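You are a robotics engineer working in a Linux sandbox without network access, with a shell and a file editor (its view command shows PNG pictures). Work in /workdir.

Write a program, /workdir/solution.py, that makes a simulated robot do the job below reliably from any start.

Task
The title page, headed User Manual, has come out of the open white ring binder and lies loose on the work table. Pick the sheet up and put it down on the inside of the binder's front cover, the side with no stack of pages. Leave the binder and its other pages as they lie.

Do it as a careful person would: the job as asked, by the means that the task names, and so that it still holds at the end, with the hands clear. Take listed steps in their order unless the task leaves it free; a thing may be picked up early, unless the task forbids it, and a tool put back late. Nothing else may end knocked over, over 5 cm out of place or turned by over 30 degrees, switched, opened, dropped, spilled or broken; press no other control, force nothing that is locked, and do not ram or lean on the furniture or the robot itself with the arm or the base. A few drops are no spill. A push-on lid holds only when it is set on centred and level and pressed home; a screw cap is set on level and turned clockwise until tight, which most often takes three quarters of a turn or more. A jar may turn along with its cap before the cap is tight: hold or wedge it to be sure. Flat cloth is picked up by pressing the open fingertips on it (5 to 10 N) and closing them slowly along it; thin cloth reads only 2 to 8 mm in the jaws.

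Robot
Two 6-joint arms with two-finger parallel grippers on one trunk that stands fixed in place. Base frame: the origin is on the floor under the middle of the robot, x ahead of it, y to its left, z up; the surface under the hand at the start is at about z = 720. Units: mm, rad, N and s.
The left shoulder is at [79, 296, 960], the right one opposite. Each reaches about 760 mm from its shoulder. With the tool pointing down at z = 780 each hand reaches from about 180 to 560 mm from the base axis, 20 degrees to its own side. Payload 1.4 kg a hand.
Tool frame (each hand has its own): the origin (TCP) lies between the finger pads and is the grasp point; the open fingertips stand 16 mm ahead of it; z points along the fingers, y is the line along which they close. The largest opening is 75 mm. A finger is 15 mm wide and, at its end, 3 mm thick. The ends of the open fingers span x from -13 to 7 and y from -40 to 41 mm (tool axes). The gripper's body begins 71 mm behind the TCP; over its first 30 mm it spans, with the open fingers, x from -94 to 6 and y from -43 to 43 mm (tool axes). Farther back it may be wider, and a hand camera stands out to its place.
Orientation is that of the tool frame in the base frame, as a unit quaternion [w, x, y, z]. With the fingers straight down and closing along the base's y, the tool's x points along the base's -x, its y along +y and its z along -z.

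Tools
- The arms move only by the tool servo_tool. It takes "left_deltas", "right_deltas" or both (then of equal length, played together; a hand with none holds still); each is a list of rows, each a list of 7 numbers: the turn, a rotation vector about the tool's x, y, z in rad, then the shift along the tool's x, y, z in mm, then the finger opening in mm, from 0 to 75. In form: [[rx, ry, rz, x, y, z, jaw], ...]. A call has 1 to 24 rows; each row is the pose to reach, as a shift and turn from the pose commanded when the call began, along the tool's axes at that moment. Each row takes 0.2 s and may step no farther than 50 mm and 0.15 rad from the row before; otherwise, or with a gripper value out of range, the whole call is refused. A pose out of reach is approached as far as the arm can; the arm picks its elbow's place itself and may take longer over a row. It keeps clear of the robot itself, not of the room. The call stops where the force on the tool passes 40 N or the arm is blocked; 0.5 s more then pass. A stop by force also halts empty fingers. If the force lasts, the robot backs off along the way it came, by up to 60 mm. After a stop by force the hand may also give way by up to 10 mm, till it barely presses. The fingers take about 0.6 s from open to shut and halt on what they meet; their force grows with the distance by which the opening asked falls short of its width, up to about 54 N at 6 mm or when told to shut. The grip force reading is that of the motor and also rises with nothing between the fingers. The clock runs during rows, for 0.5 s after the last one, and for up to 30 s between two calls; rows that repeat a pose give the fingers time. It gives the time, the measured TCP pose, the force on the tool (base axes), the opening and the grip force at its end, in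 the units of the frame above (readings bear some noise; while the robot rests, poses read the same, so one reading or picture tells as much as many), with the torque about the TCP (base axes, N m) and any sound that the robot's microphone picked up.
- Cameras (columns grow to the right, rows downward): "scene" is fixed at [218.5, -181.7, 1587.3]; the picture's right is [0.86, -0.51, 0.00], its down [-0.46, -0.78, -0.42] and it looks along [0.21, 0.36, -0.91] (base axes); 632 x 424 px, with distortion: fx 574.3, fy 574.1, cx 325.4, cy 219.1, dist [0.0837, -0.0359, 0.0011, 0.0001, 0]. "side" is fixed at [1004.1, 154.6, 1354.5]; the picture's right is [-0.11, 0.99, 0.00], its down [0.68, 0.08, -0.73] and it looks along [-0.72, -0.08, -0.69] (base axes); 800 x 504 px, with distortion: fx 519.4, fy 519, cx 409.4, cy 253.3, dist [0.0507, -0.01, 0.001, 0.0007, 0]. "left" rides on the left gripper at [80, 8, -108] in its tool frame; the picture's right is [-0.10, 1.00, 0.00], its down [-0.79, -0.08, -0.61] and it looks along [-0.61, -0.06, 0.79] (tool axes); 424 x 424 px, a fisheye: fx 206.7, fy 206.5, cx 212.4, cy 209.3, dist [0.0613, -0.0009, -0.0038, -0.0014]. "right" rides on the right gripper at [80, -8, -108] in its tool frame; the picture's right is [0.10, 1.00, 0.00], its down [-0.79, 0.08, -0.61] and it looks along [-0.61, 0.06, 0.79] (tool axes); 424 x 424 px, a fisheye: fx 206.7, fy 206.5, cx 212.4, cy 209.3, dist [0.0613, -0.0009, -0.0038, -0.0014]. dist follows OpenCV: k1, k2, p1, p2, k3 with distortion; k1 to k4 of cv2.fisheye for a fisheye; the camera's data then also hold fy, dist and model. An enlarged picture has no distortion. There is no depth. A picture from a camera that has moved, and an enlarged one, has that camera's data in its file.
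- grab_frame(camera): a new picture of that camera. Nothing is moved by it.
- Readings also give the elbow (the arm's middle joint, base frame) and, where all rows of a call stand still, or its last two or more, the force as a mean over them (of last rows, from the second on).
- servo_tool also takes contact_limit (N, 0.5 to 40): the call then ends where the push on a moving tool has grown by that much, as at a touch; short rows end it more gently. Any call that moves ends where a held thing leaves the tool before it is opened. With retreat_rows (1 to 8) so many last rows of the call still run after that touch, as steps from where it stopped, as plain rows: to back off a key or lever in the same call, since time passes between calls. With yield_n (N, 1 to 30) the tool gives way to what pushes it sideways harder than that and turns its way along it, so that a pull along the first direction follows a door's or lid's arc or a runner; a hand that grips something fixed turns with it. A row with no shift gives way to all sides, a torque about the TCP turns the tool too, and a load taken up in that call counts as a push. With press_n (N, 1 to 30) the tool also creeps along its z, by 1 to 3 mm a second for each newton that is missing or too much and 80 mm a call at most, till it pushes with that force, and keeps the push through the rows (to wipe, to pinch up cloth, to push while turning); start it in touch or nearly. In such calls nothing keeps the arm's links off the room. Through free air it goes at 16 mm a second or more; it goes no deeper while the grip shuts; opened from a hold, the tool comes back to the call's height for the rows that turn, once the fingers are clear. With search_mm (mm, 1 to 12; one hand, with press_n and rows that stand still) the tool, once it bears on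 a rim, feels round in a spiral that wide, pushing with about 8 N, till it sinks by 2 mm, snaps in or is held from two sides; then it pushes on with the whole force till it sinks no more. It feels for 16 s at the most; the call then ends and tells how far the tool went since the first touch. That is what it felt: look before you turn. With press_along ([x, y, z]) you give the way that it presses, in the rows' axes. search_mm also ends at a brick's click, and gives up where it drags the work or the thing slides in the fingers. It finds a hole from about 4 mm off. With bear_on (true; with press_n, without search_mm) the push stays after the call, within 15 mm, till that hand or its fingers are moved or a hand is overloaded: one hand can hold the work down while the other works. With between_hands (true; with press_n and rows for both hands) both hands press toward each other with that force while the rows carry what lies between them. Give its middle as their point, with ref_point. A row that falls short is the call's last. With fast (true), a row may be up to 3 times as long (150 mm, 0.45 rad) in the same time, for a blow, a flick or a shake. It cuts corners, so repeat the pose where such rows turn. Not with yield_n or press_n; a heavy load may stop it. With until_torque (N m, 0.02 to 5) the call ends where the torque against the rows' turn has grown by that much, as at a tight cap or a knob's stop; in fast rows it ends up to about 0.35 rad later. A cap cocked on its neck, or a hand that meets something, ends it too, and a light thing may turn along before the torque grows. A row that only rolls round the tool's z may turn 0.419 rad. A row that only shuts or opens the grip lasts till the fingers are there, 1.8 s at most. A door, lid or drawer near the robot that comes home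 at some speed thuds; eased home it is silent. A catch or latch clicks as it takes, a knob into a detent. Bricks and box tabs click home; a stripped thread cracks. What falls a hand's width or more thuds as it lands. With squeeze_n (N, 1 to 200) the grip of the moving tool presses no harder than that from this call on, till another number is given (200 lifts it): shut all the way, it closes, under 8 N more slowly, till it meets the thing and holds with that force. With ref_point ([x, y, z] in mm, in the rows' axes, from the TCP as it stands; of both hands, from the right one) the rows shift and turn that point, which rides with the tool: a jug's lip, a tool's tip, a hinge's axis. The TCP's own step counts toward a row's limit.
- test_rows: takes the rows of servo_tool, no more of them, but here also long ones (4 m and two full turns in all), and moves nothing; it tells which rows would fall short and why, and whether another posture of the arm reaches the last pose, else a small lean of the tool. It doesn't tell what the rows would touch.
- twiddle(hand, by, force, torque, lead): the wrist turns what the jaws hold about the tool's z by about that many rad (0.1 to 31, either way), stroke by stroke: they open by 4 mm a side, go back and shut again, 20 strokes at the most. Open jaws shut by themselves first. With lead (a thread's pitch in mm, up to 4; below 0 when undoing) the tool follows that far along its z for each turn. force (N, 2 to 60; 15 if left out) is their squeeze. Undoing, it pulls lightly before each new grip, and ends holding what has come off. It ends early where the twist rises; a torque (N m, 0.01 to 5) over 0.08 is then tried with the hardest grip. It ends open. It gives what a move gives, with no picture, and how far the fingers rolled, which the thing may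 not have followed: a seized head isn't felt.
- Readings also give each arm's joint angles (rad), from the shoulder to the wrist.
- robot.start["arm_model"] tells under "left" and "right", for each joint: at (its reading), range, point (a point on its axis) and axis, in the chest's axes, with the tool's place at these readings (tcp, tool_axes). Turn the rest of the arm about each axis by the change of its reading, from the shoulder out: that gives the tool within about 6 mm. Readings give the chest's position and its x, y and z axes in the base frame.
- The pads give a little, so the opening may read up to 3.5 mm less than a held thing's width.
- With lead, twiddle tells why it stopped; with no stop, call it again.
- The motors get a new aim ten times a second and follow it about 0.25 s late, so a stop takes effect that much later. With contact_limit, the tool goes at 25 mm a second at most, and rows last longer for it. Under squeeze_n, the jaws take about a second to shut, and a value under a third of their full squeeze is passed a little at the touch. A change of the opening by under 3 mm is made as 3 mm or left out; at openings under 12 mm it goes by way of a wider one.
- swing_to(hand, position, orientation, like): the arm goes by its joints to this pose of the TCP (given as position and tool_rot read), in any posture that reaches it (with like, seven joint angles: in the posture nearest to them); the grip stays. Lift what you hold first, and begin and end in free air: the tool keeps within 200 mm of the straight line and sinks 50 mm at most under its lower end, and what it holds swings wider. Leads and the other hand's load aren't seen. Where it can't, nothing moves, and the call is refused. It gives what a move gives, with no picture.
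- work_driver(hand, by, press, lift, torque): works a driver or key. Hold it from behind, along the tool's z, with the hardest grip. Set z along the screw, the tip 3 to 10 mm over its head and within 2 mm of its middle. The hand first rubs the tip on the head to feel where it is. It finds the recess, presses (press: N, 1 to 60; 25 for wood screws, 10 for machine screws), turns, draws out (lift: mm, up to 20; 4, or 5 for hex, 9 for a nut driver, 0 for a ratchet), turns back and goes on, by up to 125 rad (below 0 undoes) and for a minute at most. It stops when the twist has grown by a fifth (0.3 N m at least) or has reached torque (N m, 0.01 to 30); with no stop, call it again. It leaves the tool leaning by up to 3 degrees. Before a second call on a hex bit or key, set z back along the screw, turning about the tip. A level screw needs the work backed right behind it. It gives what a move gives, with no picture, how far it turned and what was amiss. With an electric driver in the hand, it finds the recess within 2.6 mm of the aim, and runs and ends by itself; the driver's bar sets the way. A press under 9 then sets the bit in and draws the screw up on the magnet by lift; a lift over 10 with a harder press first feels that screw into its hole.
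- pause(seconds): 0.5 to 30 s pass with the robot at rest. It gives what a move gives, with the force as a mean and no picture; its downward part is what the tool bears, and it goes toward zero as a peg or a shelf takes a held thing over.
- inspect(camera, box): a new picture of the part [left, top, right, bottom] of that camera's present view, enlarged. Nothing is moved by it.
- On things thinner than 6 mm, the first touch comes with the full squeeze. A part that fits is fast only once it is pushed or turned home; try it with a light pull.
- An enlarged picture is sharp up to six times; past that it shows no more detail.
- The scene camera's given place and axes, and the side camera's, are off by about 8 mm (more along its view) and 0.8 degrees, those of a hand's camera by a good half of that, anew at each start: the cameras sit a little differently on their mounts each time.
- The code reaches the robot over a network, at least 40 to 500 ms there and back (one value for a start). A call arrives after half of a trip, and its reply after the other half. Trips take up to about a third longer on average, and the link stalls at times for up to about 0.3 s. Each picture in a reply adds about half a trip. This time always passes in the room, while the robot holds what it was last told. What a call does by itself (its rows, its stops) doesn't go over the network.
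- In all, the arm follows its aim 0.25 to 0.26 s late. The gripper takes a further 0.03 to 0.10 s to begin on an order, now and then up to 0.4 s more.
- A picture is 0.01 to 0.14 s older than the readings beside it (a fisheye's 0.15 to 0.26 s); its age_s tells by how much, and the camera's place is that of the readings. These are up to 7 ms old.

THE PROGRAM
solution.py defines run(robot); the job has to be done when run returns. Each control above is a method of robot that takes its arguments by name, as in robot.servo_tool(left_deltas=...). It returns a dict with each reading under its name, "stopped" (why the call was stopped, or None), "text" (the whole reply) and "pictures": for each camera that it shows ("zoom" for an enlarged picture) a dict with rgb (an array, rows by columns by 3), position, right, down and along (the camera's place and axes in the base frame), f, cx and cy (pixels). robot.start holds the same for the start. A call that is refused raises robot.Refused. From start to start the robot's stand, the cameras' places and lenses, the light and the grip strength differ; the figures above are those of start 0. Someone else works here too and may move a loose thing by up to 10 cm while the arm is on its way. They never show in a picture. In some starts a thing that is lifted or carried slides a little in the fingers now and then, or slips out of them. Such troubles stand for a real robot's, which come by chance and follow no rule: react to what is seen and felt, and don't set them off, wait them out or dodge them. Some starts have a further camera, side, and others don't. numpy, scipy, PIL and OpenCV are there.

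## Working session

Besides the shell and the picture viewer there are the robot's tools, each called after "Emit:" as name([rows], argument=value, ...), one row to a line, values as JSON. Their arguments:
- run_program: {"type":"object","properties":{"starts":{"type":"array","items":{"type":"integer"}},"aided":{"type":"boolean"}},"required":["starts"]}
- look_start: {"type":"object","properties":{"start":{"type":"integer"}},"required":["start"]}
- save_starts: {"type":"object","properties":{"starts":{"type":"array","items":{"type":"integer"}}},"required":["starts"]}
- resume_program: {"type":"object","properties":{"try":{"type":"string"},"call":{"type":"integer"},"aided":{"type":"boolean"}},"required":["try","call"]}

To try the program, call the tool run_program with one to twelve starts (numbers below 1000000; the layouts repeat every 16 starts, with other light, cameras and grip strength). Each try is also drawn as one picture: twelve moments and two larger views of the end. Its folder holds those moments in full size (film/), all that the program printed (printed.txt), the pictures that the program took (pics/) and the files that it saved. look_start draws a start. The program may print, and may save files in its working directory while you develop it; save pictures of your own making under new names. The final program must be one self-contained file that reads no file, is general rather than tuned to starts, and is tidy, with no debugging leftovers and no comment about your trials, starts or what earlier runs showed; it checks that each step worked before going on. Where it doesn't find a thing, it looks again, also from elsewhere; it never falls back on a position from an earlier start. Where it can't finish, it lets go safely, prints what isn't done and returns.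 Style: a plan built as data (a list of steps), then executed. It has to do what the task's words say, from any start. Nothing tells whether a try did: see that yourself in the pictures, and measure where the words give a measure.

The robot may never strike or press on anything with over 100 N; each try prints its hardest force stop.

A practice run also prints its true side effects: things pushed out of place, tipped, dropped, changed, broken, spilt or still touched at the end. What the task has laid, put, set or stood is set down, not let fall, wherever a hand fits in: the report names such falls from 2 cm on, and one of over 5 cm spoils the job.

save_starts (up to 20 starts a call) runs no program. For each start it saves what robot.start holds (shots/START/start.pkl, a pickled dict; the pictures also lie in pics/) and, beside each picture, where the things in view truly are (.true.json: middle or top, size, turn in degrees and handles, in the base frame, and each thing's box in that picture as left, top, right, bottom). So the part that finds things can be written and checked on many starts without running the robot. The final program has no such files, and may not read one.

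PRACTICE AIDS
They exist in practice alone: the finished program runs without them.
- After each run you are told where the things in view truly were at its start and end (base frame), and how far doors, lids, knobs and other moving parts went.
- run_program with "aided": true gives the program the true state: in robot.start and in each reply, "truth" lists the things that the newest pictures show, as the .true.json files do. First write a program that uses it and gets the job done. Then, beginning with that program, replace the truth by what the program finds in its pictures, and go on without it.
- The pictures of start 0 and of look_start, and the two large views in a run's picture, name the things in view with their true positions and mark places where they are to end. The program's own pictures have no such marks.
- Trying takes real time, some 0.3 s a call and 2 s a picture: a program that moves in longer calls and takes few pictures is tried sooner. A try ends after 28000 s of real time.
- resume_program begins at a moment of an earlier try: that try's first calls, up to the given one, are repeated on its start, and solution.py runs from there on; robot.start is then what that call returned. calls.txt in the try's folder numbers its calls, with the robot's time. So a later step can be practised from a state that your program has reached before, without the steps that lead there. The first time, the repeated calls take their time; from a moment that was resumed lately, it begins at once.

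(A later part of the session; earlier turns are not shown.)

```bash
cd /workdir && cmp solution.py final_v3.py && wc -l solution.py && cat solution.py | head -420
```

```text
791 solution.py
"""Puts the loose title page on the inside of the ring binder's front cover.

A sheet can't be pinched off a bare top. So the left hand slides it part way over the table's
edge, takes it there by its faces, carries it hanging, unrolls it on the cover and nudges it square.
Everything is found in pictures of that hand's camera. Units: mm, rad, N.
"""
from collections import namedtuple

import cv2
import numpy as np
from scipy.optimize import least_squares
from scipy.spatial.transform import Rotation

TABLE_Z = 720.0
COVER_Z = TABLE_Z + 3.0
STACK_Z = TABLE_Z + 7.0
SHEET = np.array([139.5, 108.0])      # half length and half width of a page
BINDER = np.array([146.0, 268.0])     # half length and half width of the open binder
STACK_OFFSET = -102.0                 # from the spine to the middle of the pages
UP = np.array([0.0, 0.0, 1.0])


def turn_z(angle):
    return Rotation.from_rotvec(UP * angle).as_matrix()


def wrap(angle, period=2 * np.pi):
    return (angle + period / 2) % period - period / 2


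def to_local(pose, xy):
    """Points of the table plane in the frame of a pose (x, y, heading)."""
    return (np.asarray(xy) - pose[:2]) @ turn_z(pose[2])[:2, :2]


def to_base(pose, local):
    return np.asarray(local) @ turn_z(pose[2])[:2, :2].T + pose[:2]


def outside(local, half):
    """How far points lie outside a centred rectangle (negative within it)."""
    return np.max(np.abs(local) - half, axis=-1)


def hand_pose(reply, side):
    w, x, y, z = reply[side + "_tool_rot"]
    return (np.array(reply[side + "_position"], float),
            Rotation.from_quat([x, y, z, w]).as_matrix())


class View:
    """A picture of the left hand's camera, read as tones: table 0, cover about 0.5, paper 1."""

    CELL = 4.0
    GRID = np.stack(np.meshgrid(np.arange(0, 1152, CELL), np.arange(-552, 800, CELL),
                                indexing="ij"), -1)

    def __init__(self, picture, reply):
        self.camera = picture
        self.axes = np.array([picture["right"], picture["down"], picture["along"]], float)
        self.origin = np.array(picture["position"], float)
        self.pivot = hand_pose(reply, "left")[0]
        self.error = np.zeros(3)
        rgb = cv2.GaussianBlur(picture["rgb"].astype(np.float32), (0, 0), 0.8) + 4
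        blue = (np.log(rgb) @ np.float32([-0.35, -0.65, 1.0])).astype(np.float32)
        light = rgb.mean(-1)
        self.rays = self._pixel_rays(blue.shape)
        self.clear = (self.rays @ self.axes[2] > np.cos(1.12)) & ~self._robot_mask(reply)
        top_light, top_clear = self.from_above(light), self.from_above(self.clear) > 0.99
        bright = np.percentile(top_light[top_clear], 90)
        top_blue = self.from_above(cv2.GaussianBlur(blue, (0, 0), 2))
        lit = top_blue[top_clear & (top_light > 0.7 * bright)]
        table = np.median(lit[lit < np.percentile(lit, 20) + 0.025])
        paper = lit[lit > table + 0.09]
        span = np.clip(np.median(paper) - table, 0.095, 0.15) if paper.size > 300 else 0.125
        self.tone = ((blue - table) / span).astype(np.float32)
        self.lit = light > 0.3 * bright

    def _stretch(self, angle):
        k = self.camera["dist"]
        s = angle * angle
        return 1 + s * (k[0] + s * (k[1] + s * (k[2] + s * k[3])))

    def _pixel_rays(self, shape):
        cam = self.camera
        rows, cols = np.indices(shape)
        x, y = (cols - cam["cx"]) / cam["f"], (rows - cam["cy"]) / cam["fy"]
        radius = np.hypot(x, y) + 1e-9
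        angle = radius
        for _ in range(6):
            angle = radius / self._stretch(angle)
        scale = np.sin(angle) / radius
        return np.stack([x * scale, y * scale, np.cos(angle)], -1) @ self.axes

    def _pixels(self, directions):
        cam = self.camera
        x, y, z = np.moveaxis(directions @ self.axes.T, -1, 0)
        radius = np.hypot(x, y) + 1e-9
        angle = np.minimum(np.arctan2(radius, z), 1.6)
        scale = angle * self._stretch(angle) / radius
        return np.stack([cam["cx"] + cam["f"] * x * scale,
                         cam["cy"] + cam["fy"] * y * scale], -1).astype(np.float32)

    def _robot_mask(self, reply):
        """Pixels that show this hand's fingers and body, or the other arm."""
        mask = np.zeros(self.rays.shape[:2], np.uint8)
        position, axes = hand_pose(reply, "left")
        half = reply["left_finger_gap"] / 2
        outlines = [[(0, s * (half - 6), 36), (0, s * (half + 6), 36), (0, s * (half + 27), -48),
                     (0, s * (half + 28), -110), (-90, s * (half - 6), -71)] for s in (-1, 1)]
        outlines.append([(0, y, z) for y in (-52, 52) for z in (-62, -110, -220)])
        for outline in outlines:
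            corners = self._pixels(position + np.array(outline) @ axes.T - self.origin)
            cv2.fillConvexPoly(mask, cv2.convexHull(corners.astype(np.int32)), 1)
        position, axes = hand_pose(reply, "right")
        elbow = np.array(reply["right_elbow"], float)
        wrist = position + axes @ [-44, 0, -240]
        for point in np.vstack([np.linspace(position - 50 * axes[:, 2], wrist, 6),
                                np.linspace(wrist, elbow, 6), position + axes @ [50, 0, -108]]):
            offset = point - self.origin
            mask[self.rays @ offset > np.sqrt(max(offset @ offset - 75.0 ** 2, 0))] = 1
        return mask > 0

    def _corrected(self, error):
        """The camera's place and its turn, given the hand's error (two tilts and a height)."""
        turn = Rotation.from_rotvec([error[0], error[1], 0]).as_matrix()
        return self.pivot + turn @ (self.origin - self.pivot) + UP * error[2], turn

    def from_above(self, image):
        origin, turn = self._corrected(self.error)
        points = np.dstack([self.GRID, np.full(self.GRID.shape[:2], TABLE_Z)])
        return cv2.remap(image.astype(np.float32), self._pixels((points - origin) @ turn),
                         None, cv2.INTER_LINEAR)

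    def tones_from_above(self):
        """The tone of each cell of the table plane, and whether it is seen."""
        tone = self.from_above(cv2.GaussianBlur(self.tone, (0, 0), 1.2))
        return tone, self.from_above(self.clear & self.lit) > 0.99

    def on_plane(self, rays, error):
        """A function that tells where these rays meet a given height."""
        origin, turn = self._corrected(error)
        rays = rays @ turn.T
        slope = rays[:, :2] / np.maximum(-rays[:, 2:], 0.05)
        return lambda z: origin[:2] + slope * (origin[2] - z)


def best_match(layers, reach, headings, allowed=None):
    """The pose at which shapes best agree with their evidence; layers: (evidence, shape)."""
    steps = np.arange(-reach, reach + 1, View.CELL)
    patch = np.stack(np.meshgrid(steps, steps, indexing="ij"), -1)
    best_score, best_pose = -np.inf, None
    for heading in headings:
        local = to_local(np.array([0, 0, heading]), patch)
        score = sum(cv2.filter2D(np.float32(evidence), -1, np.float32(shape(local)),
                                 borderType=cv2.BORDER_CONSTANT) for evidence, shape in layers)
        if allowed is not None:
            score = np.where(allowed, score, -np.inf)
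        cell = np.unravel_index(np.argmax(score), score.shape)
        if score[cell] > best_score:
            best_score, best_pose = score[cell], np.append(View.GRID[cell], heading)
    return best_pose


def in_stack(local):
    return outside(local - [0, STACK_OFFSET], SHEET) < 0


def search_binder(view, last):
    """A coarse pose of the binder, heading along the spine with the front cover to its left."""
    tone, seen = view.tones_from_above()
    paper = seen * np.clip((tone - 0.76) / 0.12, -1, 1)
    table = seen * np.clip((0.17 - tone) / 0.1, -1, 1)
    cover = -np.maximum(paper, table) if last is None else -table
    layers = [(paper, in_stack),
              (cover, lambda p: (outside(p, BINDER) < 0) & ~in_stack(p)),
              (table, lambda p: np.abs(outside(p, BINDER) - 20) < 20)]
    if last is None:
        return best_match(layers, 360, np.radians(np.arange(0, 360, 5)))
    return best_match(layers, 360, last[2] + np.radians(np.arange(-35, 36, 5)),
                      np.linalg.norm(View.GRID - last[:2], axis=-1) < 140)


def search_sheet(view, binder):
    """A coarse pose of the paper that the binder's own pages don't explain."""
    tone, seen = view.tones_from_above()
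    paper = seen * np.clip((tone - 0.76) / 0.12, -1, 1)
    pages = outside(to_local(binder, View.GRID) - [0, STACK_OFFSET], SHEET + 8) < 0
    paper = np.where(pages, -0.1, paper)

    def shape(local):
        distance = outside(local, SHEET)
        return (distance < 0) - 1.0 * (np.abs(distance - 10) < 10)

    return best_match([(paper, shape)], 208, np.radians(np.arange(-90, 90, 4)))


def model_tone(at, binder, sheet, cover_tone, softness):
    """The tone that the pixels would have with the binder and the sheet at these poses."""
    def share(distance):
        return 0.5 - 0.5 * np.tanh(distance / softness)

    tone = cover_tone * share(outside(to_local(binder, at(COVER_Z)), BINDER))
    tone += (1 - tone) * share(outside(to_local(binder, at(STACK_Z)) - [0, STACK_OFFSET], SHEET))
    if sheet is not None:
        tone += (1 - tone) * share(outside(to_local(sheet, at(TABLE_Z + 1.5)), SHEET))
    return tone


def refine(view, binder, sheet, edge, softnesses):
    """Fits the poses and the camera's error to the picture's pixels."""
    usable = view.clear & view.lit & (view.rays[..., 2] < -0.3)
    usable[::2, ::2] = usable[1::2, 1::2] = False
    rays, tone = view.rays[usable], np.clip(view.tone[usable], -0.15, 1.3)
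    start = np.concatenate([[0, 0, 0, 0.45], binder, [] if sheet is None else sheet])
    slack = np.array([0.05, 0.05, 4, 0.1] + [40, 40, 0.2] * 2)[:start.size]
    values = np.concatenate([view.error, start[3:]])
    for softness in softnesses:
        at = view.on_plane(rays, values[:3])
        xy = at(TABLE_Z)
        local = to_local(values[4:7], xy)
        gaps = [outside(local, BINDER), outside(local - [0, STACK_OFFSET], SHEET)]
        if sheet is not None:
            gaps.append(outside(to_local(values[7:], xy), SHEET))
        near = (np.min(np.abs(gaps), axis=0) < 2.5 * softness + 6)
        near &= outside(local, [BINDER[0] + 20, 20]) > 0
        if edge is not None:
            near &= to_local(edge, xy)[:, 1] < 5
        chosen = np.flatnonzero(near)
        chosen = chosen[::1 + chosen.size // 7000]

        def residuals(v):
            model = model_tone(view.on_plane(rays[chosen], v[:3]), v[4:7],
                               None if sheet is None else v[7:], v[3], softness)
            return np.concatenate([model - tone[chosen], 0.25 * (v - start) / slack])

        values = least_squares(residuals, values, x_scale=slack, loss="soft_l1", f_scale=0.3,
                               max_nfev=12).x
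    view.error = values[:3]
    return values[4:7], None if sheet is None else values[7:]


def find_edge(view):
    """The table's left edge as a pose on it that heads along it, with the floor to its left."""
    tone, seen = view.tones_from_above()
    clear = view.from_above(view.clear) > 0.99
    top = seen & (tone > -0.6)
    floor = clear & ~top
    bare = top & (tone < 0.3)
    span = 5
    inner = np.all([np.roll(bare, k, 1) for k in range(span)], axis=0)
    outer = np.all([np.roll(floor, -k, 1) for k in range(1, 2 * span)], axis=0)
    points = View.GRID[inner & outer] + [0, View.CELL / 2]
    best = np.zeros(len(points), bool)
    for heading in np.radians(np.arange(-30, 30.1, 1.0)) if len(points) else []:
        across = to_local(np.array([0, 0, heading]), points)[:, 1]
        near = np.abs(across[:, None] - across) < 4
        most = near[np.argmax(near.sum(1))]
        best = most if most.sum() > best.sum() else best
    if best.sum() < 24:
        return None
    x, y = points[best].T
    return np.array([x.mean(), y.mean(), np.arctan(np.polyfit(x, y, 1)[0])])


def agreement(view, binder, sheet):
    """How much of the binder's and the sheet's outline is seen, and seen as the poses say."""
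    tone, seen = view.tones_from_above()
    local = to_local(binder, View.GRID)
    to_binder = outside(local, BINDER)
    to_pages = outside(local - [0, STACK_OFFSET], SHEET)
    to_sheet = outside(to_local(sheet, View.GRID), SHEET)

    def rate(region, good):
        count = (region & seen).sum()
        return count / max(region.sum(), 1), (region & seen & good).sum() / max(count, 1)

    return {"binder": rate((np.abs(to_binder) > 6) & (np.abs(to_binder) < 26) & (to_sheet > 6),
                           (tone > 0.17) == (to_binder < 0)),
            "sheet": rate((np.abs(to_sheet) > 6) & (np.abs(to_sheet) < 26) & (to_pages > 6),
                          (tone > 0.76) == (to_sheet < 0))}


SHOULDER = np.array([60.0, 300.0])    # the upright axis of the left arm
FINGERTIP = 16.0                      # from the TCP to the ends of the fingers
DOWN = np.diag([-1.0, 1.0, -1.0])


def leaning(yaw, lean):
    """Tool axes with the fingers down, leaning forward toward a compass direction."""
    return Rotation.from_euler("ZY", [yaw, -lean]).as_matrix() @ DOWN


def edgewise(heading, tilt, slant):
    """Tool axes with one finger above the other, pointing to the right of a heading and down."""
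    roll = Rotation.from_euler("ZX", [heading, tilt - np.pi / 2]).as_matrix()
    return roll @ DOWN @ Rotation.from_euler("y", slant).as_matrix()


def bearing(xy):
    """Direction and distance of a point from the left arm's upright axis."""
    x, y = np.moveaxis(np.asarray(xy)[..., :2] - SHOULDER, -1, 0)
    return np.arctan2(y, x), np.hypot(x, y)


class Arm:
    """One arm, with the pose that it was last told to take."""

    def __init__(self, robot, side):
        self.robot, self.side = robot, side
        self.reply = robot.start
        self.aim = self.pose
        self.jaw = min(self.gap, 75.0)

    @property
    def pose(self):
        return hand_pose(self.reply, self.side)

    @property
    def gap(self):
        return self.reply[self.side + "_finger_gap"]

    @property
    def lift_force(self):
        return self.reply[self.side + "_force"][2]

    def _row(self, position, axes, jaw):
        origin, frame = self.aim
        turn = Rotation.from_matrix(frame.T @ axes).as_rotvec()
        return [float(v) for v in (*turn, *((position - origin) @ frame), jaw)]

    def reaches(self, poses):
        rows = [self._row(*pose, self.jaw) for pose in poses]
        return "fall short" not in self.robot.test_rows(**{self.side + "_deltas": rows})["text"]

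    def follow(self, poses, step=30.0, jaw=None, least_rows=1):
        """Goes through (position, axes) poses by steps of so many mm; False if cut short."""
        path, (origin, frame) = [], self.aim
        for position, axes in poses:
            shift, turn = position - origin, Rotation.from_matrix(frame.T @ axes).as_rotvec()
            count = max(least_rows, np.linalg.norm(shift) / step,
                        np.linalg.norm(turn) / min(0.13, step / 200))
            path += [(origin + f * shift, frame @ Rotation.from_rotvec(f * turn).as_matrix())
                     for f in np.linspace(0, 1, int(np.ceil(count)) + 1)[1:]]
            origin, frame = position, axes
        jaws = np.linspace(self.jaw, self.jaw if jaw is None else jaw, len(path) + 1)[1:]
        for first in range(0, len(path), 24):
            part = list(zip(path, jaws))[first:first + 24]
            rows = [self._row(*pose, opening) for pose, opening in part]
            self.reply = self.robot.servo_tool(**{self.side + "_deltas": rows})
            self.aim, self.jaw = part[-1]
            if self.reply["stopped"] or "out of reach" in self.reply["text"]:
                self.aim = self.pose
                return False
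        return True

    def go(self, position, axes=None, **options):
        return self.follow([(np.array(position, float), self.aim[1] if axes is None else axes)],
                           **options)

    def shift(self, by, **options):
        return self.go(self.aim[0] + by, **options)

    def rest(self, rows=1):
        return self.shift(np.zeros(3), least_rows=rows)

    def check_aim(self):
        """In free air: a cut move may have left the arm with another aim than the one kept here."""
        if np.linalg.norm(self.aim[0] - self.pose[0]) > 20:
            self.aim = self.pose

    def settle(self, position):
        """Makes up for the soft joints till the TCP reads this position."""
        for _ in range(3):
            error = position - self.pose[0]
            if np.linalg.norm(error) < 3 or not self.shift(np.clip(error, -20, 20), step=8):
                break

    def trim(self, position, axes):
        """Drags pressed fingertips on till they read this place and heading, then eases off."""
        added = np.zeros(3)
        for _ in range(4):
            error = (position - self.pose[0]) * [1, 1, 0]
            twist = Rotation.from_matrix(axes @ self.pose[1].T).as_rotvec()[2]
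            if np.linalg.norm(error) < 2.5 and abs(twist) < 0.015:
                break
            error, turn = np.clip(error, -8, 8), turn_z(np.clip(twist, -0.05, 0.05))
            tip = FINGERTIP * self.aim[1][:, 2]
            pose = self.aim[0] + error + tip - turn @ tip, turn @ self.aim[1]
            if not (self.reaches([pose]) and self.go(*pose, least_rows=2)):
                break
            added += error
        self.shift(-added)


VIEW_Z = TABLE_Z + 230.0
HOVER = 100.0
CLEAR_OF_TRUNK = 335.0                # the least x at which the hand is free to work
SLIDE_LAG = 6.0                       # by which the joints' friction shortens a slide
GRIP_REACH = 495.0                    # from the arm's axis to where the sheet is taken
GRIP_TURN = np.radians(47)            # between the sheet and the table's edge there
OVERHANG = 36.0                       # of the gripped point beyond the table's edge
GRIP_POINT = np.array([15.0, SHEET[1]])
GRIP_DEPTH = 14.0
GOAL = np.array([0.0, 136.0, 0.0])    # the sheet's pose in the binder's frame
RING_MARGIN = 21.0                    # farther from the rings while it is laid
MOST_NUDGES = 5
# The hand's way while the sheet unrolls from its free edge: distance, height, tilt in degrees.
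ARC = np.array([[45, 245, 82], [50, 225, 80], [75, 200, 73], [102, 175, 64], [136, 138, 53],
                [170, 96, 41], [192, 55, 29], [200, 26, 22]], float)
LIFT_PULL = [0, 0, 15, 45, 85, 125, 145]      # along the table's edge, to stay in reach

Sight = namedtuple("Sight", "binder sheet edge")
Step = namedtuple("Step", "name action retry_from")


class Failed(Exception):
    """A step didn't have the effect that it should have."""
```

```bash
cd /workdir && sed -n 421,800p solution.py
```

```text
def require(condition, complaint):
    if not condition:
        raise Failed(complaint)


def outline(pose, half):
    """Points all round a rectangle."""
    t = np.linspace(-1, 1, 15)
    one = np.ones_like(t)
    unit = np.concatenate([np.stack(p, -1) for p in ((t, one), (t, -one), (one, t), (-one, t))])
    return to_base(pose, unit * half)


def relative(frame, pose):
    """A rectangle's pose in the frame of another pose."""
    return np.append(to_local(frame, pose[:2]), wrap(pose[2] - frame[2], np.pi))


def absolute(frame, pose):
    return np.append(to_base(frame, pose[:2]), frame[2] + pose[2])


def close(offset, distance, degrees):
    return np.linalg.norm(offset[:2]) < distance and abs(offset[2]) < np.radians(degrees)


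class Job:
    """The steps of the job, and what is known of the things' poses (x, y, heading)."""

    def __init__(self, robot):
        self.robot = robot
        self.hand = Arm(robot, "left")
        self.binder = self.sheet = self.edge = None
        self.goal = self.landing = None
        self.slant = 0.0

    # Looking

    def picture(self):
        return View(self.robot.grab_frame(camera="left")["pictures"]["left"], self.hand.reply)

    def rise(self):
        x, y, z = self.hand.aim[0]
        if z < TABLE_Z + 0.9 * HOVER:
            self.hand.go([max(x, CLEAR_OF_TRUNK), y, TABLE_Z + HOVER], step=15)
        self.hand.check_aim()

    def view_toward(self, xy, yaw_offset=0.0):
        """A picture from above, taken with shut fingers so that they hide little."""
        yaw, distance = bearing(xy)
        lean = np.clip((distance - 490) / 10, 0, 20)
        radius = np.clip(distance - 30, 300, 410 + 3.5 * lean)
        position = [*(SHOULDER + radius * turn_z(yaw)[:2, 0]), VIEW_Z]
        self.rise()
        self.hand.go(position, leaning(yaw + yaw_offset, np.radians(lean)), jaw=0, step=40)
        self.hand.rest()
        return self.picture()

    def read(self, view, seek_binder):
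        """The poses that a picture shows clearly; None for the others."""
        binder, view.error = self.binder, np.zeros(3)
        if seek_binder:
            binder = refine(view, search_binder(view, binder), None, None, [14, 6])[0]
        sheet = search_sheet(view, binder)
        for softnesses in ([14, 8], [5, 3]):
            edge = find_edge(view)
            edge = self.edge if edge is None else edge
            binder, sheet = refine(view, binder, sheet, edge, softnesses)
        sheet[2] = GRIP_TURN + wrap(sheet[2] - GRIP_TURN, np.pi)
        shares = agreement(view, binder, sheet)
        if np.linalg.norm(view.error[:2]) > np.radians(9) or abs(view.error[2]) > 25:
            return Sight(None, None, None)
        return Sight(binder if shares["binder"][0] > 0.3 and shares["binder"][1] > 0.85 else None,
                     sheet if shares["sheet"][0] > 0.45 and shares["sheet"][1] > 0.85 else None,
                     find_edge(view))

    def note(self, sight):
        for name, pose in sight._asdict().items():
            if pose is not None:
                setattr(self, name, pose)

    def survey(self):
        binder_seen, self.sheet = False, None
        for xy in ([450, 60], [480, 330], [620, 200], [350, 100], [400, 480], [600, 0]):
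            sight = self.read(self.view_toward(np.array(xy, float)), True)
            binder_seen |= sight.binder is not None
            if binder_seen:
                self.note(sight)
                if self.sheet is not None and self.edge is not None:
                    return
        raise Failed("the binder, the sheet and the table's edge were not all found")

    def look_at_sheet(self):
        for yaw_offset in (-0.3, 0.2, -0.7):
            view = self.view_toward(self.sheet[:2], yaw_offset)
            sight = self.read(view, False)
            if sight.binder is None and (sought := self.read(view, True)).binder is not None:
                sight = sought
            if sight.sheet is not None:
                return self.note(sight)
        raise Failed("the sheet is no longer where it was")

    def look_at_cover(self):
        for yaw_offset in (0.0, 0.5, -0.4):
            sight = self.read(self.view_toward(to_base(self.binder, [40, 110]), yaw_offset), True)
            if sight.binder is not None:
                self.binder, self.goal = sight.binder, absolute(sight.binder, GOAL)
                return sight
        raise Failed("the binder is no longer where it was")

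    # Sliding

    def clearance(self, sheet):
        return outside(to_local(self.binder, outline(sheet, SHEET)), BINDER).min()

    def sheet_path(self, target):
        """Poses from the sheet's to the target that keep it off the binder's rim."""
        length = np.linalg.norm(target[:2] - self.sheet[:2])
        path = np.linspace(self.sheet, target, 2 + int(length / 28))
        wanted = min(35.0, self.clearance(path[0]), self.clearance(path[-1]))
        for pose in path[1:-1] if wanted > 0 else []:
            away = (pose[:2] - self.binder[:2]) / np.linalg.norm(pose[:2] - self.binder[:2])
            while self.clearance(pose) < wanted:
                pose[:2] += 3 * away
        return path

    def finger_way(self, path):
        """The way of the point to press on, for as long as it stays on one surface."""
        spots = np.stack(np.meshgrid(np.linspace(-1, 1, 41), np.linspace(-1, 1, 31)), -1)
        spots = spots.reshape(-1, 2) * (SHEET - 14)
        tips = np.array([to_base(pose, spots) for pose in path])
        in_binder = to_local(self.binder, tips)
        to_rim = outside(in_binder, BINDER)
        surfaces = [to_rim > 30, (to_rim < -20) & (in_binder[..., 1] > 75)]
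        steps = np.cumprod(surfaces, axis=1).sum(1).max(0)
        require(steps.max() > 1, "the sheet lies where it can't be slid")
        farthest = bearing(tips)[1].max(0)
        excesses = [(1, np.linalg.norm(spots, axis=1)),
                    (6, outside(spots, SHEET - 35)),
                    (3, farthest - 570), (20, farthest - 640),
                    (5, CLEAR_OF_TRUNK - tips[..., 0].min(0)),
                    (10, to_local(self.edge, tips)[..., 1].max(0) + 50),
                    (40, len(path) - steps), (1e4, 2 - steps)]
        best = np.argmin(sum(weight * np.maximum(excess, 0) for weight, excess in excesses))
        return tips[:steps[best], best]

    def press(self, touch, lightly):
        """Sets the hovering fingertips down with a few newtons; gives the aim's offset then."""
        hand = self.hand
        hand.shift((touch - hand.pose[0]) * [1, 1, 0] - (HOVER - 25) * UP, step=12)
        slack, idle = hand.aim[0] - hand.pose[0], hand.lift_force
        for depth in range(0 if lightly else 5, 36, 5):
            hand.go(touch + slack - depth * UP, step=6)
            held_up = (hand.pose[0] + slack - hand.aim[0])[2]
            if held_up > 17 or (held_up > 4 and hand.lift_force - idle > 4):
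                if lightly:
                    hand.shift((held_up - 1) * UP)
                return hand.aim[0] - touch
        raise Failed("the fingertips felt no table")

    def slide(self, target, exactly=False):
        """Moves the sheet toward a pose with the shut fingertips, unless it has been moved."""
        hand, path = self.hand, self.sheet_path(target)
        tips = self.finger_way(path)
        turns = path[:len(tips), 2] - path[0, 2]
        directions, distances = bearing(tips)
        yaw = np.mean((directions - turns)[[0, -1]])
        lean = np.radians(np.clip((distances.max() - 465) / 4.4, 10, 41))
        on_cover = outside(to_local(self.binder, tips[0]), BINDER) < 0
        frames = [leaning(yaw + turn, lean) for turn in turns]
        poses = [(np.append(tip, COVER_Z if on_cover else TABLE_Z) - FINGERTIP * axes[:, 2], axes)
                 for tip, axes in zip(tips, frames)]
        touch, axes = poses[0]
        require(hand.go(touch + HOVER * UP, axes, jaw=0), "the hand can't get over the sheet")
        seen = self.read(self.picture(), False).sheet
        if seen is not None and not close(relative(self.sheet, seen), 30, 10):
            self.sheet = seen
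            return
        offset, start = self.press(touch, lightly=on_cover), hand.pose
        arrived = hand.follow([(position + offset, axes) for position, axes in poses[1:]],
                              step=10, least_rows=2)
        hand.rest()
        if exactly and arrived:
            hand.trim(start[0] + poses[-1][0] - touch, turn_z(turns[-1]) @ start[1])
        self.sheet = path[len(tips) - 1]
        hand.shift((25 - offset[2]) * UP, step=5)

    def edge_pose(self):
        """The gripped point's pose when the sheet's left side stands out over the table's edge."""
        along, across = to_local(self.edge, SHOULDER)
        along += np.sqrt(max(GRIP_REACH ** 2 - (OVERHANG - across) ** 2, 0))
        return absolute(self.edge, [along, OVERHANG, GRIP_TURN])

    def ready_to_take(self, tolerance):
        wanted, point = self.edge_pose(), to_base(self.sheet, GRIP_POINT)
        along, out = to_local(self.edge, point) - to_local(self.edge, wanted[:2])
        misses = [along / 22, (out - 2) / 12, (self.sheet[2] - wanted[2]) / np.radians(7)]
        return np.abs(misses).max() < tolerance

    def slide_to_edge(self):
        """Stops once before the edge if the way is long, or too short for the sheet to turn."""
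        for _ in range(8):
            self.look_at_sheet()
            if self.ready_to_take(1.0):
                return
            target = absolute(self.edge_pose(), [*-GRIP_POINT, 0])
            way, turn = (target - self.sheet)[:2], np.degrees(target[2] - self.sheet[2])
            length = np.linalg.norm(way)
            if length > 150 or (length < 45 and abs(turn) > 7):
                target[:2] += turn_z(self.edge[2])[:2, :2] @ [40, -75]
            else:
                target[:2] += SLIDE_LAG * way / max(length, SLIDE_LAG)
            self.slide(target)
        raise Failed("the sheet did not come to lie over the table's edge")

    # Carrying

    def holding_poses(self, sheet, rows):
        """Hand poses that hold the sheet's left side while its right side stays as in this pose."""
        return [(np.append(to_base(sheet, [GRIP_POINT[0], distance - SHEET[1]]), TABLE_Z + height),
                 edgewise(sheet[2], np.radians(tilt), self.slant))
                for distance, height, tilt in rows]

    def grip_poses(self):
        """Above, beside and on the sheet's overhanging side."""
        (position, axes), = self.holding_poses(self.sheet, [[2 * SHEET[1] - GRIP_DEPTH, 4, 22]])
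        beside = position + turn_z(self.sheet[2]) @ [-20, 55, 0]
        return [(beside + 110 * UP, axes), (beside, axes), (position, axes)]

    def lift_poses(self):
        poses = self.holding_poses(self.sheet, ARC[::-1][1:] + [0, 10, 0])
        return [(position - pull * turn_z(self.edge[2])[:, 0], axes)
                for (position, axes), pull in zip(poses, LIFT_PULL)]

    def lay_poses(self):
        return self.holding_poses(self.landing, ARC)

    @staticmethod
    def leaving_poses(sheet, position, axes):
        """Off the side of a sheet that has been let go, then up."""
        return [(position + turn_z(sheet[2]) @ shift, axes) for shift in ([5, 60, 8], [15, 75, 85])]

    def plan_carry(self):
        """Chooses how to hold the sheet and where to land it so that the whole way is in reach."""
        square = np.clip(self.sheet[2] - np.radians(62), np.radians(-22), np.radians(-10))
        for along in (0, 15, 30, 45):
            self.landing = absolute(self.goal, [along, RING_MARGIN, 0])
            for self.slant in square + np.radians([0, -5, 5, -10]):
                position, axes = self.lay_poses()[-1]
                leaving = self.leaving_poses(self.landing, position - [12, 0, 0], axes)
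                way = self.grip_poses() + self.lift_poses() + self.lay_poses() + leaving
                if self.hand.reaches(way):
                    return
        raise Failed("the way from the table's edge to the cover is out of reach")

    def holds_sheet(self):
        return self.hand.jaw == 0 and self.hand.gap > 0.5

    def take(self):
        hand = self.hand
        self.look_at_cover()
        self.look_at_sheet()
        require(self.ready_to_take(1.6), "the sheet no longer lies over the table's edge")
        self.plan_carry()
        above, beside, grip = self.grip_poses()
        require(hand.go(*above, jaw=75) and hand.go(*beside, step=20),
                "the hand can't get beside the sheet")
        hand.settle(beside[0])
        require(hand.shift(grip[0] - beside[0], step=10),
                "the fingers were stopped short of the sheet")
        hand.settle(grip[0])
        hand.shift(26 * UP, jaw=0, least_rows=8)
        hand.rest(2)
        require(self.holds_sheet(), "the fingers shut on nothing")

    def lift(self):
        arrived = self.hand.follow(self.lift_poses(), step=20)
        require(self.holds_sheet(), "the sheet slipped out of the fingers")
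        require(arrived, "the hand was stopped")

    def carry(self):
        position, axes = self.lay_poses()[0]
        arrived = self.hand.follow([(position + 15 * UP, axes), (position, axes)], step=25)
        require(self.holds_sheet(), "the sheet slipped out of the fingers")
        require(arrived, "the hand was stopped")
        self.sheet = self.landing

    def lay(self):
        """Lets the hanging sheet's free edge touch, then unrolls the sheet from there."""
        hand, poses = self.hand, self.lay_poses()
        slack = hand.aim[0] - hand.pose[0]
        hand.follow([(position + slack, axes) for position, axes in poses[1:]], step=15)
        require(self.holds_sheet(), "the sheet slipped out of the fingers")
        hand.settle(poses[-1][0])

    def let_go(self):
        hand = self.hand
        hand.shift(np.zeros(3), jaw=16, least_rows=4)
        require(hand.gap > 10, "the fingers did not open")
        aside, above = self.leaving_poses(self.sheet, *hand.aim)
        require(hand.go(*aside, step=10) or hand.go(aside[0] + [30, 0, 0], step=10),
                "the fingers can't get off the sheet")
        hand.go(*above, step=20)

    def straighten(self):
        """Nudges the sheet to the middle of the cover, asking a little less after each nudge."""
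        for nudges in range(MOST_NUDGES + 1):
            self.sheet = self.look_at_cover().sheet
            if self.sheet is None:
                self.survey()
                self.goal = absolute(self.binder, GOAL)
            offset = relative(self.goal, self.sheet)
            if close(offset, 7 + 3.5 * nudges, 2 + 2.5 * nudges):
                return
            require(nudges < MOST_NUDGES and close(offset, 130, 45),
                    "the sheet does not lie on the cover")
            self.slide(np.append(self.goal[:2], self.sheet[2] - offset[2]), exactly=True)

    # Before and after

    def park_right_hand(self):
        Arm(self.robot, "right").go([250, -420, 980], DOWN, step=45)
        self.hand.rest()

    def withdraw(self):
        self.rise()
        self.hand.go([330, 330, VIEW_Z + 20], DOWN, step=40)

    def make_safe(self):
        """Lays down a sheet that is still held, and lifts the hand off the table."""
        hand = self.hand
        if self.landing is not None and self.sheet is not None and self.holds_sheet():
            for position, axes in self.holding_poses(self.sheet, ARC):
                if position[2] < hand.pose[0][2] + 20:
                    hand.go(position, axes, step=20)
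            hand.shift(np.zeros(3), jaw=16, least_rows=4)
            hand.follow(self.leaving_poses(self.sheet, *hand.aim), step=10)
        self.rise()


PLAN = [
    Step("move the right hand aside", Job.park_right_hand, 0),
    Step("find the binder, the sheet and the table's edge", Job.survey, 1),
    Step("slide the sheet part way over the table's edge", Job.slide_to_edge, 1),
    Step("take the sheet by its faces", Job.take, 1),
    Step("lift the sheet", Job.lift, 1),
    Step("carry it over the front cover", Job.carry, 1),
    Step("lay it down", Job.lay, 1),
    Step("let go of it", Job.let_go, 1),
    Step("set it square on the cover", Job.straighten, 1),
    Step("move the hand clear", Job.withdraw, 9),
]
RETRIES = 5


def run(robot):
    job, index, retries = Job(robot), 0, RETRIES
    while index < len(PLAN):
        step = PLAN[index]
        try:
            step.action(job)
            index += 1
        except (Failed, robot.Refused) as failure:
            print(f"Could not {step.name}: {failure}.")
            job.make_safe()
            if retries == 0:
                job.withdraw()
                print("Not done: " + "; ".join(left.name for left in PLAN[index:-1]) + ".")
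                return
            index, retries = step.retry_from, retries - 1
    print("The title page lies on the inside of the front cover.")
```

Emit:
run_program(starts=[1500,14001,26002,38003,150004,262005,374006,486007,598008,610009,722010,834011])

```text
start 1500: the program ran to its end; ended at 180 s after 101 calls; force stops 0; side effects: none; picture: runs/028_start1500/film.png
truly, at the start (base frame, mm): user manual page middle [651.0, 168.0, 720.0], its own corners [[502.0, 253.0, 720.0], [524.0, 38.0, 720.0], [801.0, 67.0, 720.0], [779.0, 282.0, 720.0]], 100% lying open; open front cover of the binder top [288.0, 118.0, 723.0], turned 96.0 degrees; binder ring half middle [301.0, -17.0, 743.0], turned to -0.0 degrees (shut 0.0, open 20.0); binder ring half middle [299.0, 4.0, 743.0], turned to -0.0 degrees (shut 0.0, open 20.0); ring binder middle [300.0, -7.0, 724.0], turned 96.0 degrees; important information page middle [309.0, -108.0, 727.0], its own corners [[161.0, -21.0, 732.0], [181.0, -236.0, 725.0], [458.0, -211.0, 725.0], [439.0, 4.0, 732.0]], 100% lying open; setting up page middle [311.0, -108.0, 726.0], its own corners [[162.0, -22.0, 731.0], [183.0, -237.0, 725.0], [461.0, -209.0, 725.0], [440.0, 6.0, 731.0]], 100% lying open; daily checks page middle [310.0, -107.0, 726.0], its own corners [[162.0, -22.0, 731.0], [183.0, -236.0, 724.0], [460.0, -209.0, 724.0], [440.0, 5.0, 731.0]], 100% lying open; service record page middle [309.0, -107.0, 725.0], its own corners [[161.0, -21.0, 731.0], [181.0, -235.0, 724.0], [459.0, -210.0, 724.0], [439.0, 5.0, 730.0]], 100% lying open; spare parts page middle [311.0, -107.0, 725.0], its own corners [[162.0, -22.0, 730.0], [184.0, -237.0, 724.0], [462.0, -208.0, 724.0], [440.0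, 6.0, 730.0]], 100% lying open; fault log page middle [309.0, -107.0, 725.0], its own corners [[161.0, -21.0, 729.0], [181.0, -235.0, 724.0], [459.0, -210.0, 724.0], [439.0, 5.0, 729.0]], 100% lying open; ring lever middle [154.0, -21.0, 731.0], turned to -0.0 degrees (shut 0.0, open 40.0); binder back cover middle [314.0, -149.0, 721.0], turned to 0.0 degrees (shut 97.0, open 0.0); binder front cover middle [287.0, 136.0, 721.0], turned to 0.0 degrees (shut 97.0, open 0.0); ring lever middle [447.0, 8.0, 731.0], turned to -0.0 degrees (shut 0.0, open 40.0); ballpoint pen middle [588.0, -205.0, 725.0], turned 41.0 degrees
truly, at the end (base frame, mm): user manual page middle [287.0, 140.0, 723.0], its own corners [[146.0, 237.0, 723.0], [150.0, 21.0, 723.0], [429.0, 26.0, 723.0], [425.0, 242.0, 723.0]], 100% lying open; open front cover of the binder top [287.0, 117.0, 723.0], turned 96.0 degrees; binder front cover middle [285.0, 135.0, 721.0], turned to 0.0 degrees (shut 97.0, open 0.0); eraser middle [450.0, -550.0, 726.0], turned 90.0 degrees; binder back cover middle [314.0, -150.0, 721.0], turned to 0.0 degrees (shut 97.0, open 0.0); binder ring half middle [298.0, 3.0, 743.0], turned to -0.0 degrees (shut 0.0, open 20.0); important information page middle [309.0, -109.0, 727.0], its own corners [[161.0, -22.0, 731.0], [180.0, -237.0, 726.0], [458.0, -211.0, 725.0], [438.0, 4.0, 731.0]], 100% lying open; setting up page middle [310.0, -108.0, 726.0], its own corners [[161.0, -23.0, 730.0], [183.0, -238.0, 725.0], [461.0, -209.0, 725.0], [439.0, 5.0, 731.0]], 100% lying open; daily checks page middle [310.0, -108.0, 726.0], its own corners [[161.0, -23.0, 730.0], [182.0, -237.0, 724.0], [460.0, -210.0, 724.0], [439.0, 5.0, 731.0]], 100% lying open; service record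 page middle [309.0, -108.0, 725.0], its own corners [[161.0, -21.0, 730.0], [181.0, -236.0, 724.0], [458.0, -211.0, 724.0], [438.0, 4.0, 730.0]], 100% lying open; spare parts page middle [310.0, -108.0, 725.0], its own corners [[161.0, -23.0, 729.0], [184.0, -238.0, 724.0], [461.0, -208.0, 724.0], [439.0, 6.0, 729.0]], 100% lying open; binder ring half middle [300.0, -18.0, 743.0], turned to -0.0 degrees (shut 0.0, open 20.0); ring lever middle [446.0, 7.0, 731.0], turned to -0.0 degrees (shut 0.0, open 40.0); ring binder middle [299.0, -8.0, 724.0], turned 96.0 degrees; highlighter middle [605.0, -550.0, 728.0], turned 90.0 degrees
truly, parts that move: binder ring half turns from 0 (shut) to 20 (open) degrees: -0 at the start, -0 to -0 on the way, -0 at the end; binder ring half turns from 0 (shut) to 20 (open) degrees: -0 at the start, -0 to -0 on the way, -0 at the end; ring lever turns from 0 (shut) to 40 (open) degrees: -0 at the start, -0 to -0 on the way, -0 at the end; binder back cover turns from 97 (shut) to 0 (open) degrees: 0 at the start, 0 to 0 on the way, 0 at the end; binder front cover turns from 97 (shut) to 0 (open) degrees: 0 at the start, 0 to 0 on the way, 0 at the end; ring lever turns from 0 (shut) to 40 (open) degrees: -0 at the start, -0 to -0 on the way, -0 at the end; pen button slides from 0 (shut) to 6 (open) mm: -0 at the start, -0 to -0 on the way, -0 at the end; ring lever turns from 0 (shut) to 40 (open) degrees: -0 at the start, -0 to -0 on the way, -0 at the end
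The title page lies on the inside of the front cover.

start 14001: the program ran to its end; ended at 173 s after 106 calls; force stops 0; side effects: none; picture: runs/028_start14001/film.png
truly, at the start (base frame, mm): user manual page middle [651.0, 168.0, 720.0], its own corners [[502.0, 253.0, 720.0], [524.0, 38.0, 720.0], [801.0, 67.0, 720.0], [779.0, 282.0, 720.0]], 100% lying open; open front cover of the binder top [288.0, 118.0, 723.0], turned 96.0 degrees; binder ring half middle [301.0, -17.0, 743.0], turned to -0.0 degrees (shut 0.0, open 20.0); binder ring half middle [299.0, 4.0, 743.0], turned to -0.0 degrees (shut 0.0, open 20.0); ring binder middle [300.0, -6.0, 724.0], turned 96.0 degrees; important information page middle [309.0, -108.0, 727.0], its own corners [[161.0, -21.0, 732.0], [181.0, -236.0, 725.0], [459.0, -211.0, 725.0], [439.0, 4.0, 732.0]], 100% lying open; setting up page middle [311.0, -107.0, 726.0], its own corners [[162.0, -22.0, 731.0], [183.0, -237.0, 725.0], [461.0, -209.0, 725.0], [440.0, 6.0, 731.0]], 100% lying open; daily checks page middle [310.0, -107.0, 726.0], its own corners [[162.0, -21.0, 731.0], [183.0, -236.0, 724.0], [460.0, -209.0, 724.0], [440.0, 5.0, 731.0]], 100% lying open; service record page middle [309.0, -107.0, 725.0], its own corners [[162.0, -20.0, 731.0], [181.0, -235.0, 724.0], [459.0, -210.0, 724.0], [439.0, 5.0, 730.0]], 100% lying open; spare parts page middle [311.0, -107.0, 725.0], its own corners [[162.0, -22.0, 730.0], [184.0, -237.0, 724.0], [462.0, -208.0, 724.0], [440.0, 7.0, 730.0]], 100% lying open; fault log page middle [310.0, -107.0, 725.0], its own corners [[161.0, -20.0, 729.0], [181.0, -235.0, 724.0], [459.0, -210.0, 724.0], [439.0, 5.0, 729.0]], 100% lying open; ring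 lever middle [154.0, -21.0, 731.0], turned to -0.0 degrees (shut 0.0, open 40.0); binder back cover middle [314.0, -149.0, 721.0], turned to 0.0 degrees (shut 97.0, open 0.0); binder front cover middle [287.0, 136.0, 721.0], turned to 0.0 degrees (shut 97.0, open 0.0); ring lever middle [447.0, 8.0, 731.0], turned to -0.0 degrees (shut 0.0, open 40.0); ballpoint pen middle [588.0, -205.0, 725.0], turned 41.0 degrees
truly, at the end (base frame, mm): user manual page middle [283.0, 139.0, 723.0], its own corners [[138.0, 232.0, 723.0], [150.0, 16.0, 723.0], [428.0, 31.0, 723.0], [417.0, 246.0, 723.0]], 100% lying open; open front cover of the binder top [286.0, 115.0, 723.0], turned 96.0 degrees; binder front cover middle [284.0, 133.0, 721.0], turned to 0.0 degrees (shut 97.0, open 0.0); eraser middle [450.0, -550.0, 726.0], turned 90.0 degrees; binder back cover middle [315.0, -152.0, 721.0], turned to 0.0 degrees (shut 97.0, open 0.0); important information page middle [310.0, -110.0, 727.0], its own corners [[161.0, -25.0, 731.0], [183.0, -240.0, 726.0], [460.0, -211.0, 725.0], [438.0, 3.0, 731.0]], 100% lying open; setting up page middle [311.0, -110.0, 726.0], its own corners [[161.0, -26.0, 730.0], [185.0, -241.0, 725.0], [463.0, -209.0, 725.0], [439.0, 5.0, 731.0]], 100% lying open; daily checks page middle [311.0, -110.0, 726.0], its own corners [[161.0, -26.0, 730.0], [185.0, -240.0, 724.0], [462.0, -210.0, 724.0], [439.0, 5.0, 730.0]], 100% lying open; service record page middle [310.0, -110.0, 725.0], its own corners [[161.0, -25.0, 730.0], [183.0, -239.0, 724.0], [460.0, -211.0, 724.0], [438.0, 4.0, 730.0]], 100% lying open; spare parts page middle [312.0, -109.0, 725.0], its own corners [[161.0, -26.0, 729.0], [186.0, -241.0, 724.0], [463.0, -209.0, 724.0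], [439.0, 6.0, 730.0]], 100% lying open; binder ring half middle [298.0, 1.0, 743.0], turned to -0.0 degrees (shut 0.0, open 20.0); binder ring half middle [301.0, -20.0, 743.0], turned to -0.0 degrees (shut 0.0, open 20.0); ring lever middle [446.0, 7.0, 731.0], turned to -0.0 degrees (shut 0.0, open 40.0); ring binder middle [300.0, -9.0, 724.0], turned 96.0 degrees
truly, parts that move: binder ring half turns from 0 (shut) to 20 (open) degrees: -0 at the start, -0 to -0 on the way, -0 at the end; binder ring half turns from 0 (shut) to 20 (open) degrees: -0 at the start, -0 to -0 on the way, -0 at the end; ring lever turns from 0 (shut) to 40 (open) degrees: -0 at the start, -0 to -0 on the way, -0 at the end; binder back cover turns from 97 (shut) to 0 (open) degrees: 0 at the start, 0 to 0 on the way, 0 at the end; binder front cover turns from 97 (shut) to 0 (open) degrees: 0 at the start, 0 to 0 on the way, 0 at the end; ring lever turns from 0 (shut) to 40 (open) degrees: -0 at the start, -0 to -0 on the way, -0 at the end; ring lever turns from 0 (shut) to 40 (open) degrees: -0 at the start, -0 to -0 on the way, -0 at the end; pen button slides from 0 (shut) to 6 (open) mm: -0 at the start, -0 to -0 on the way, -0 at the end
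The title page lies on the inside of the front cover.

start 26002: the program ran to its end; ended at 146 s after 78 calls; force stops 0; side effects: none; picture: runs/028_start26002/film.png
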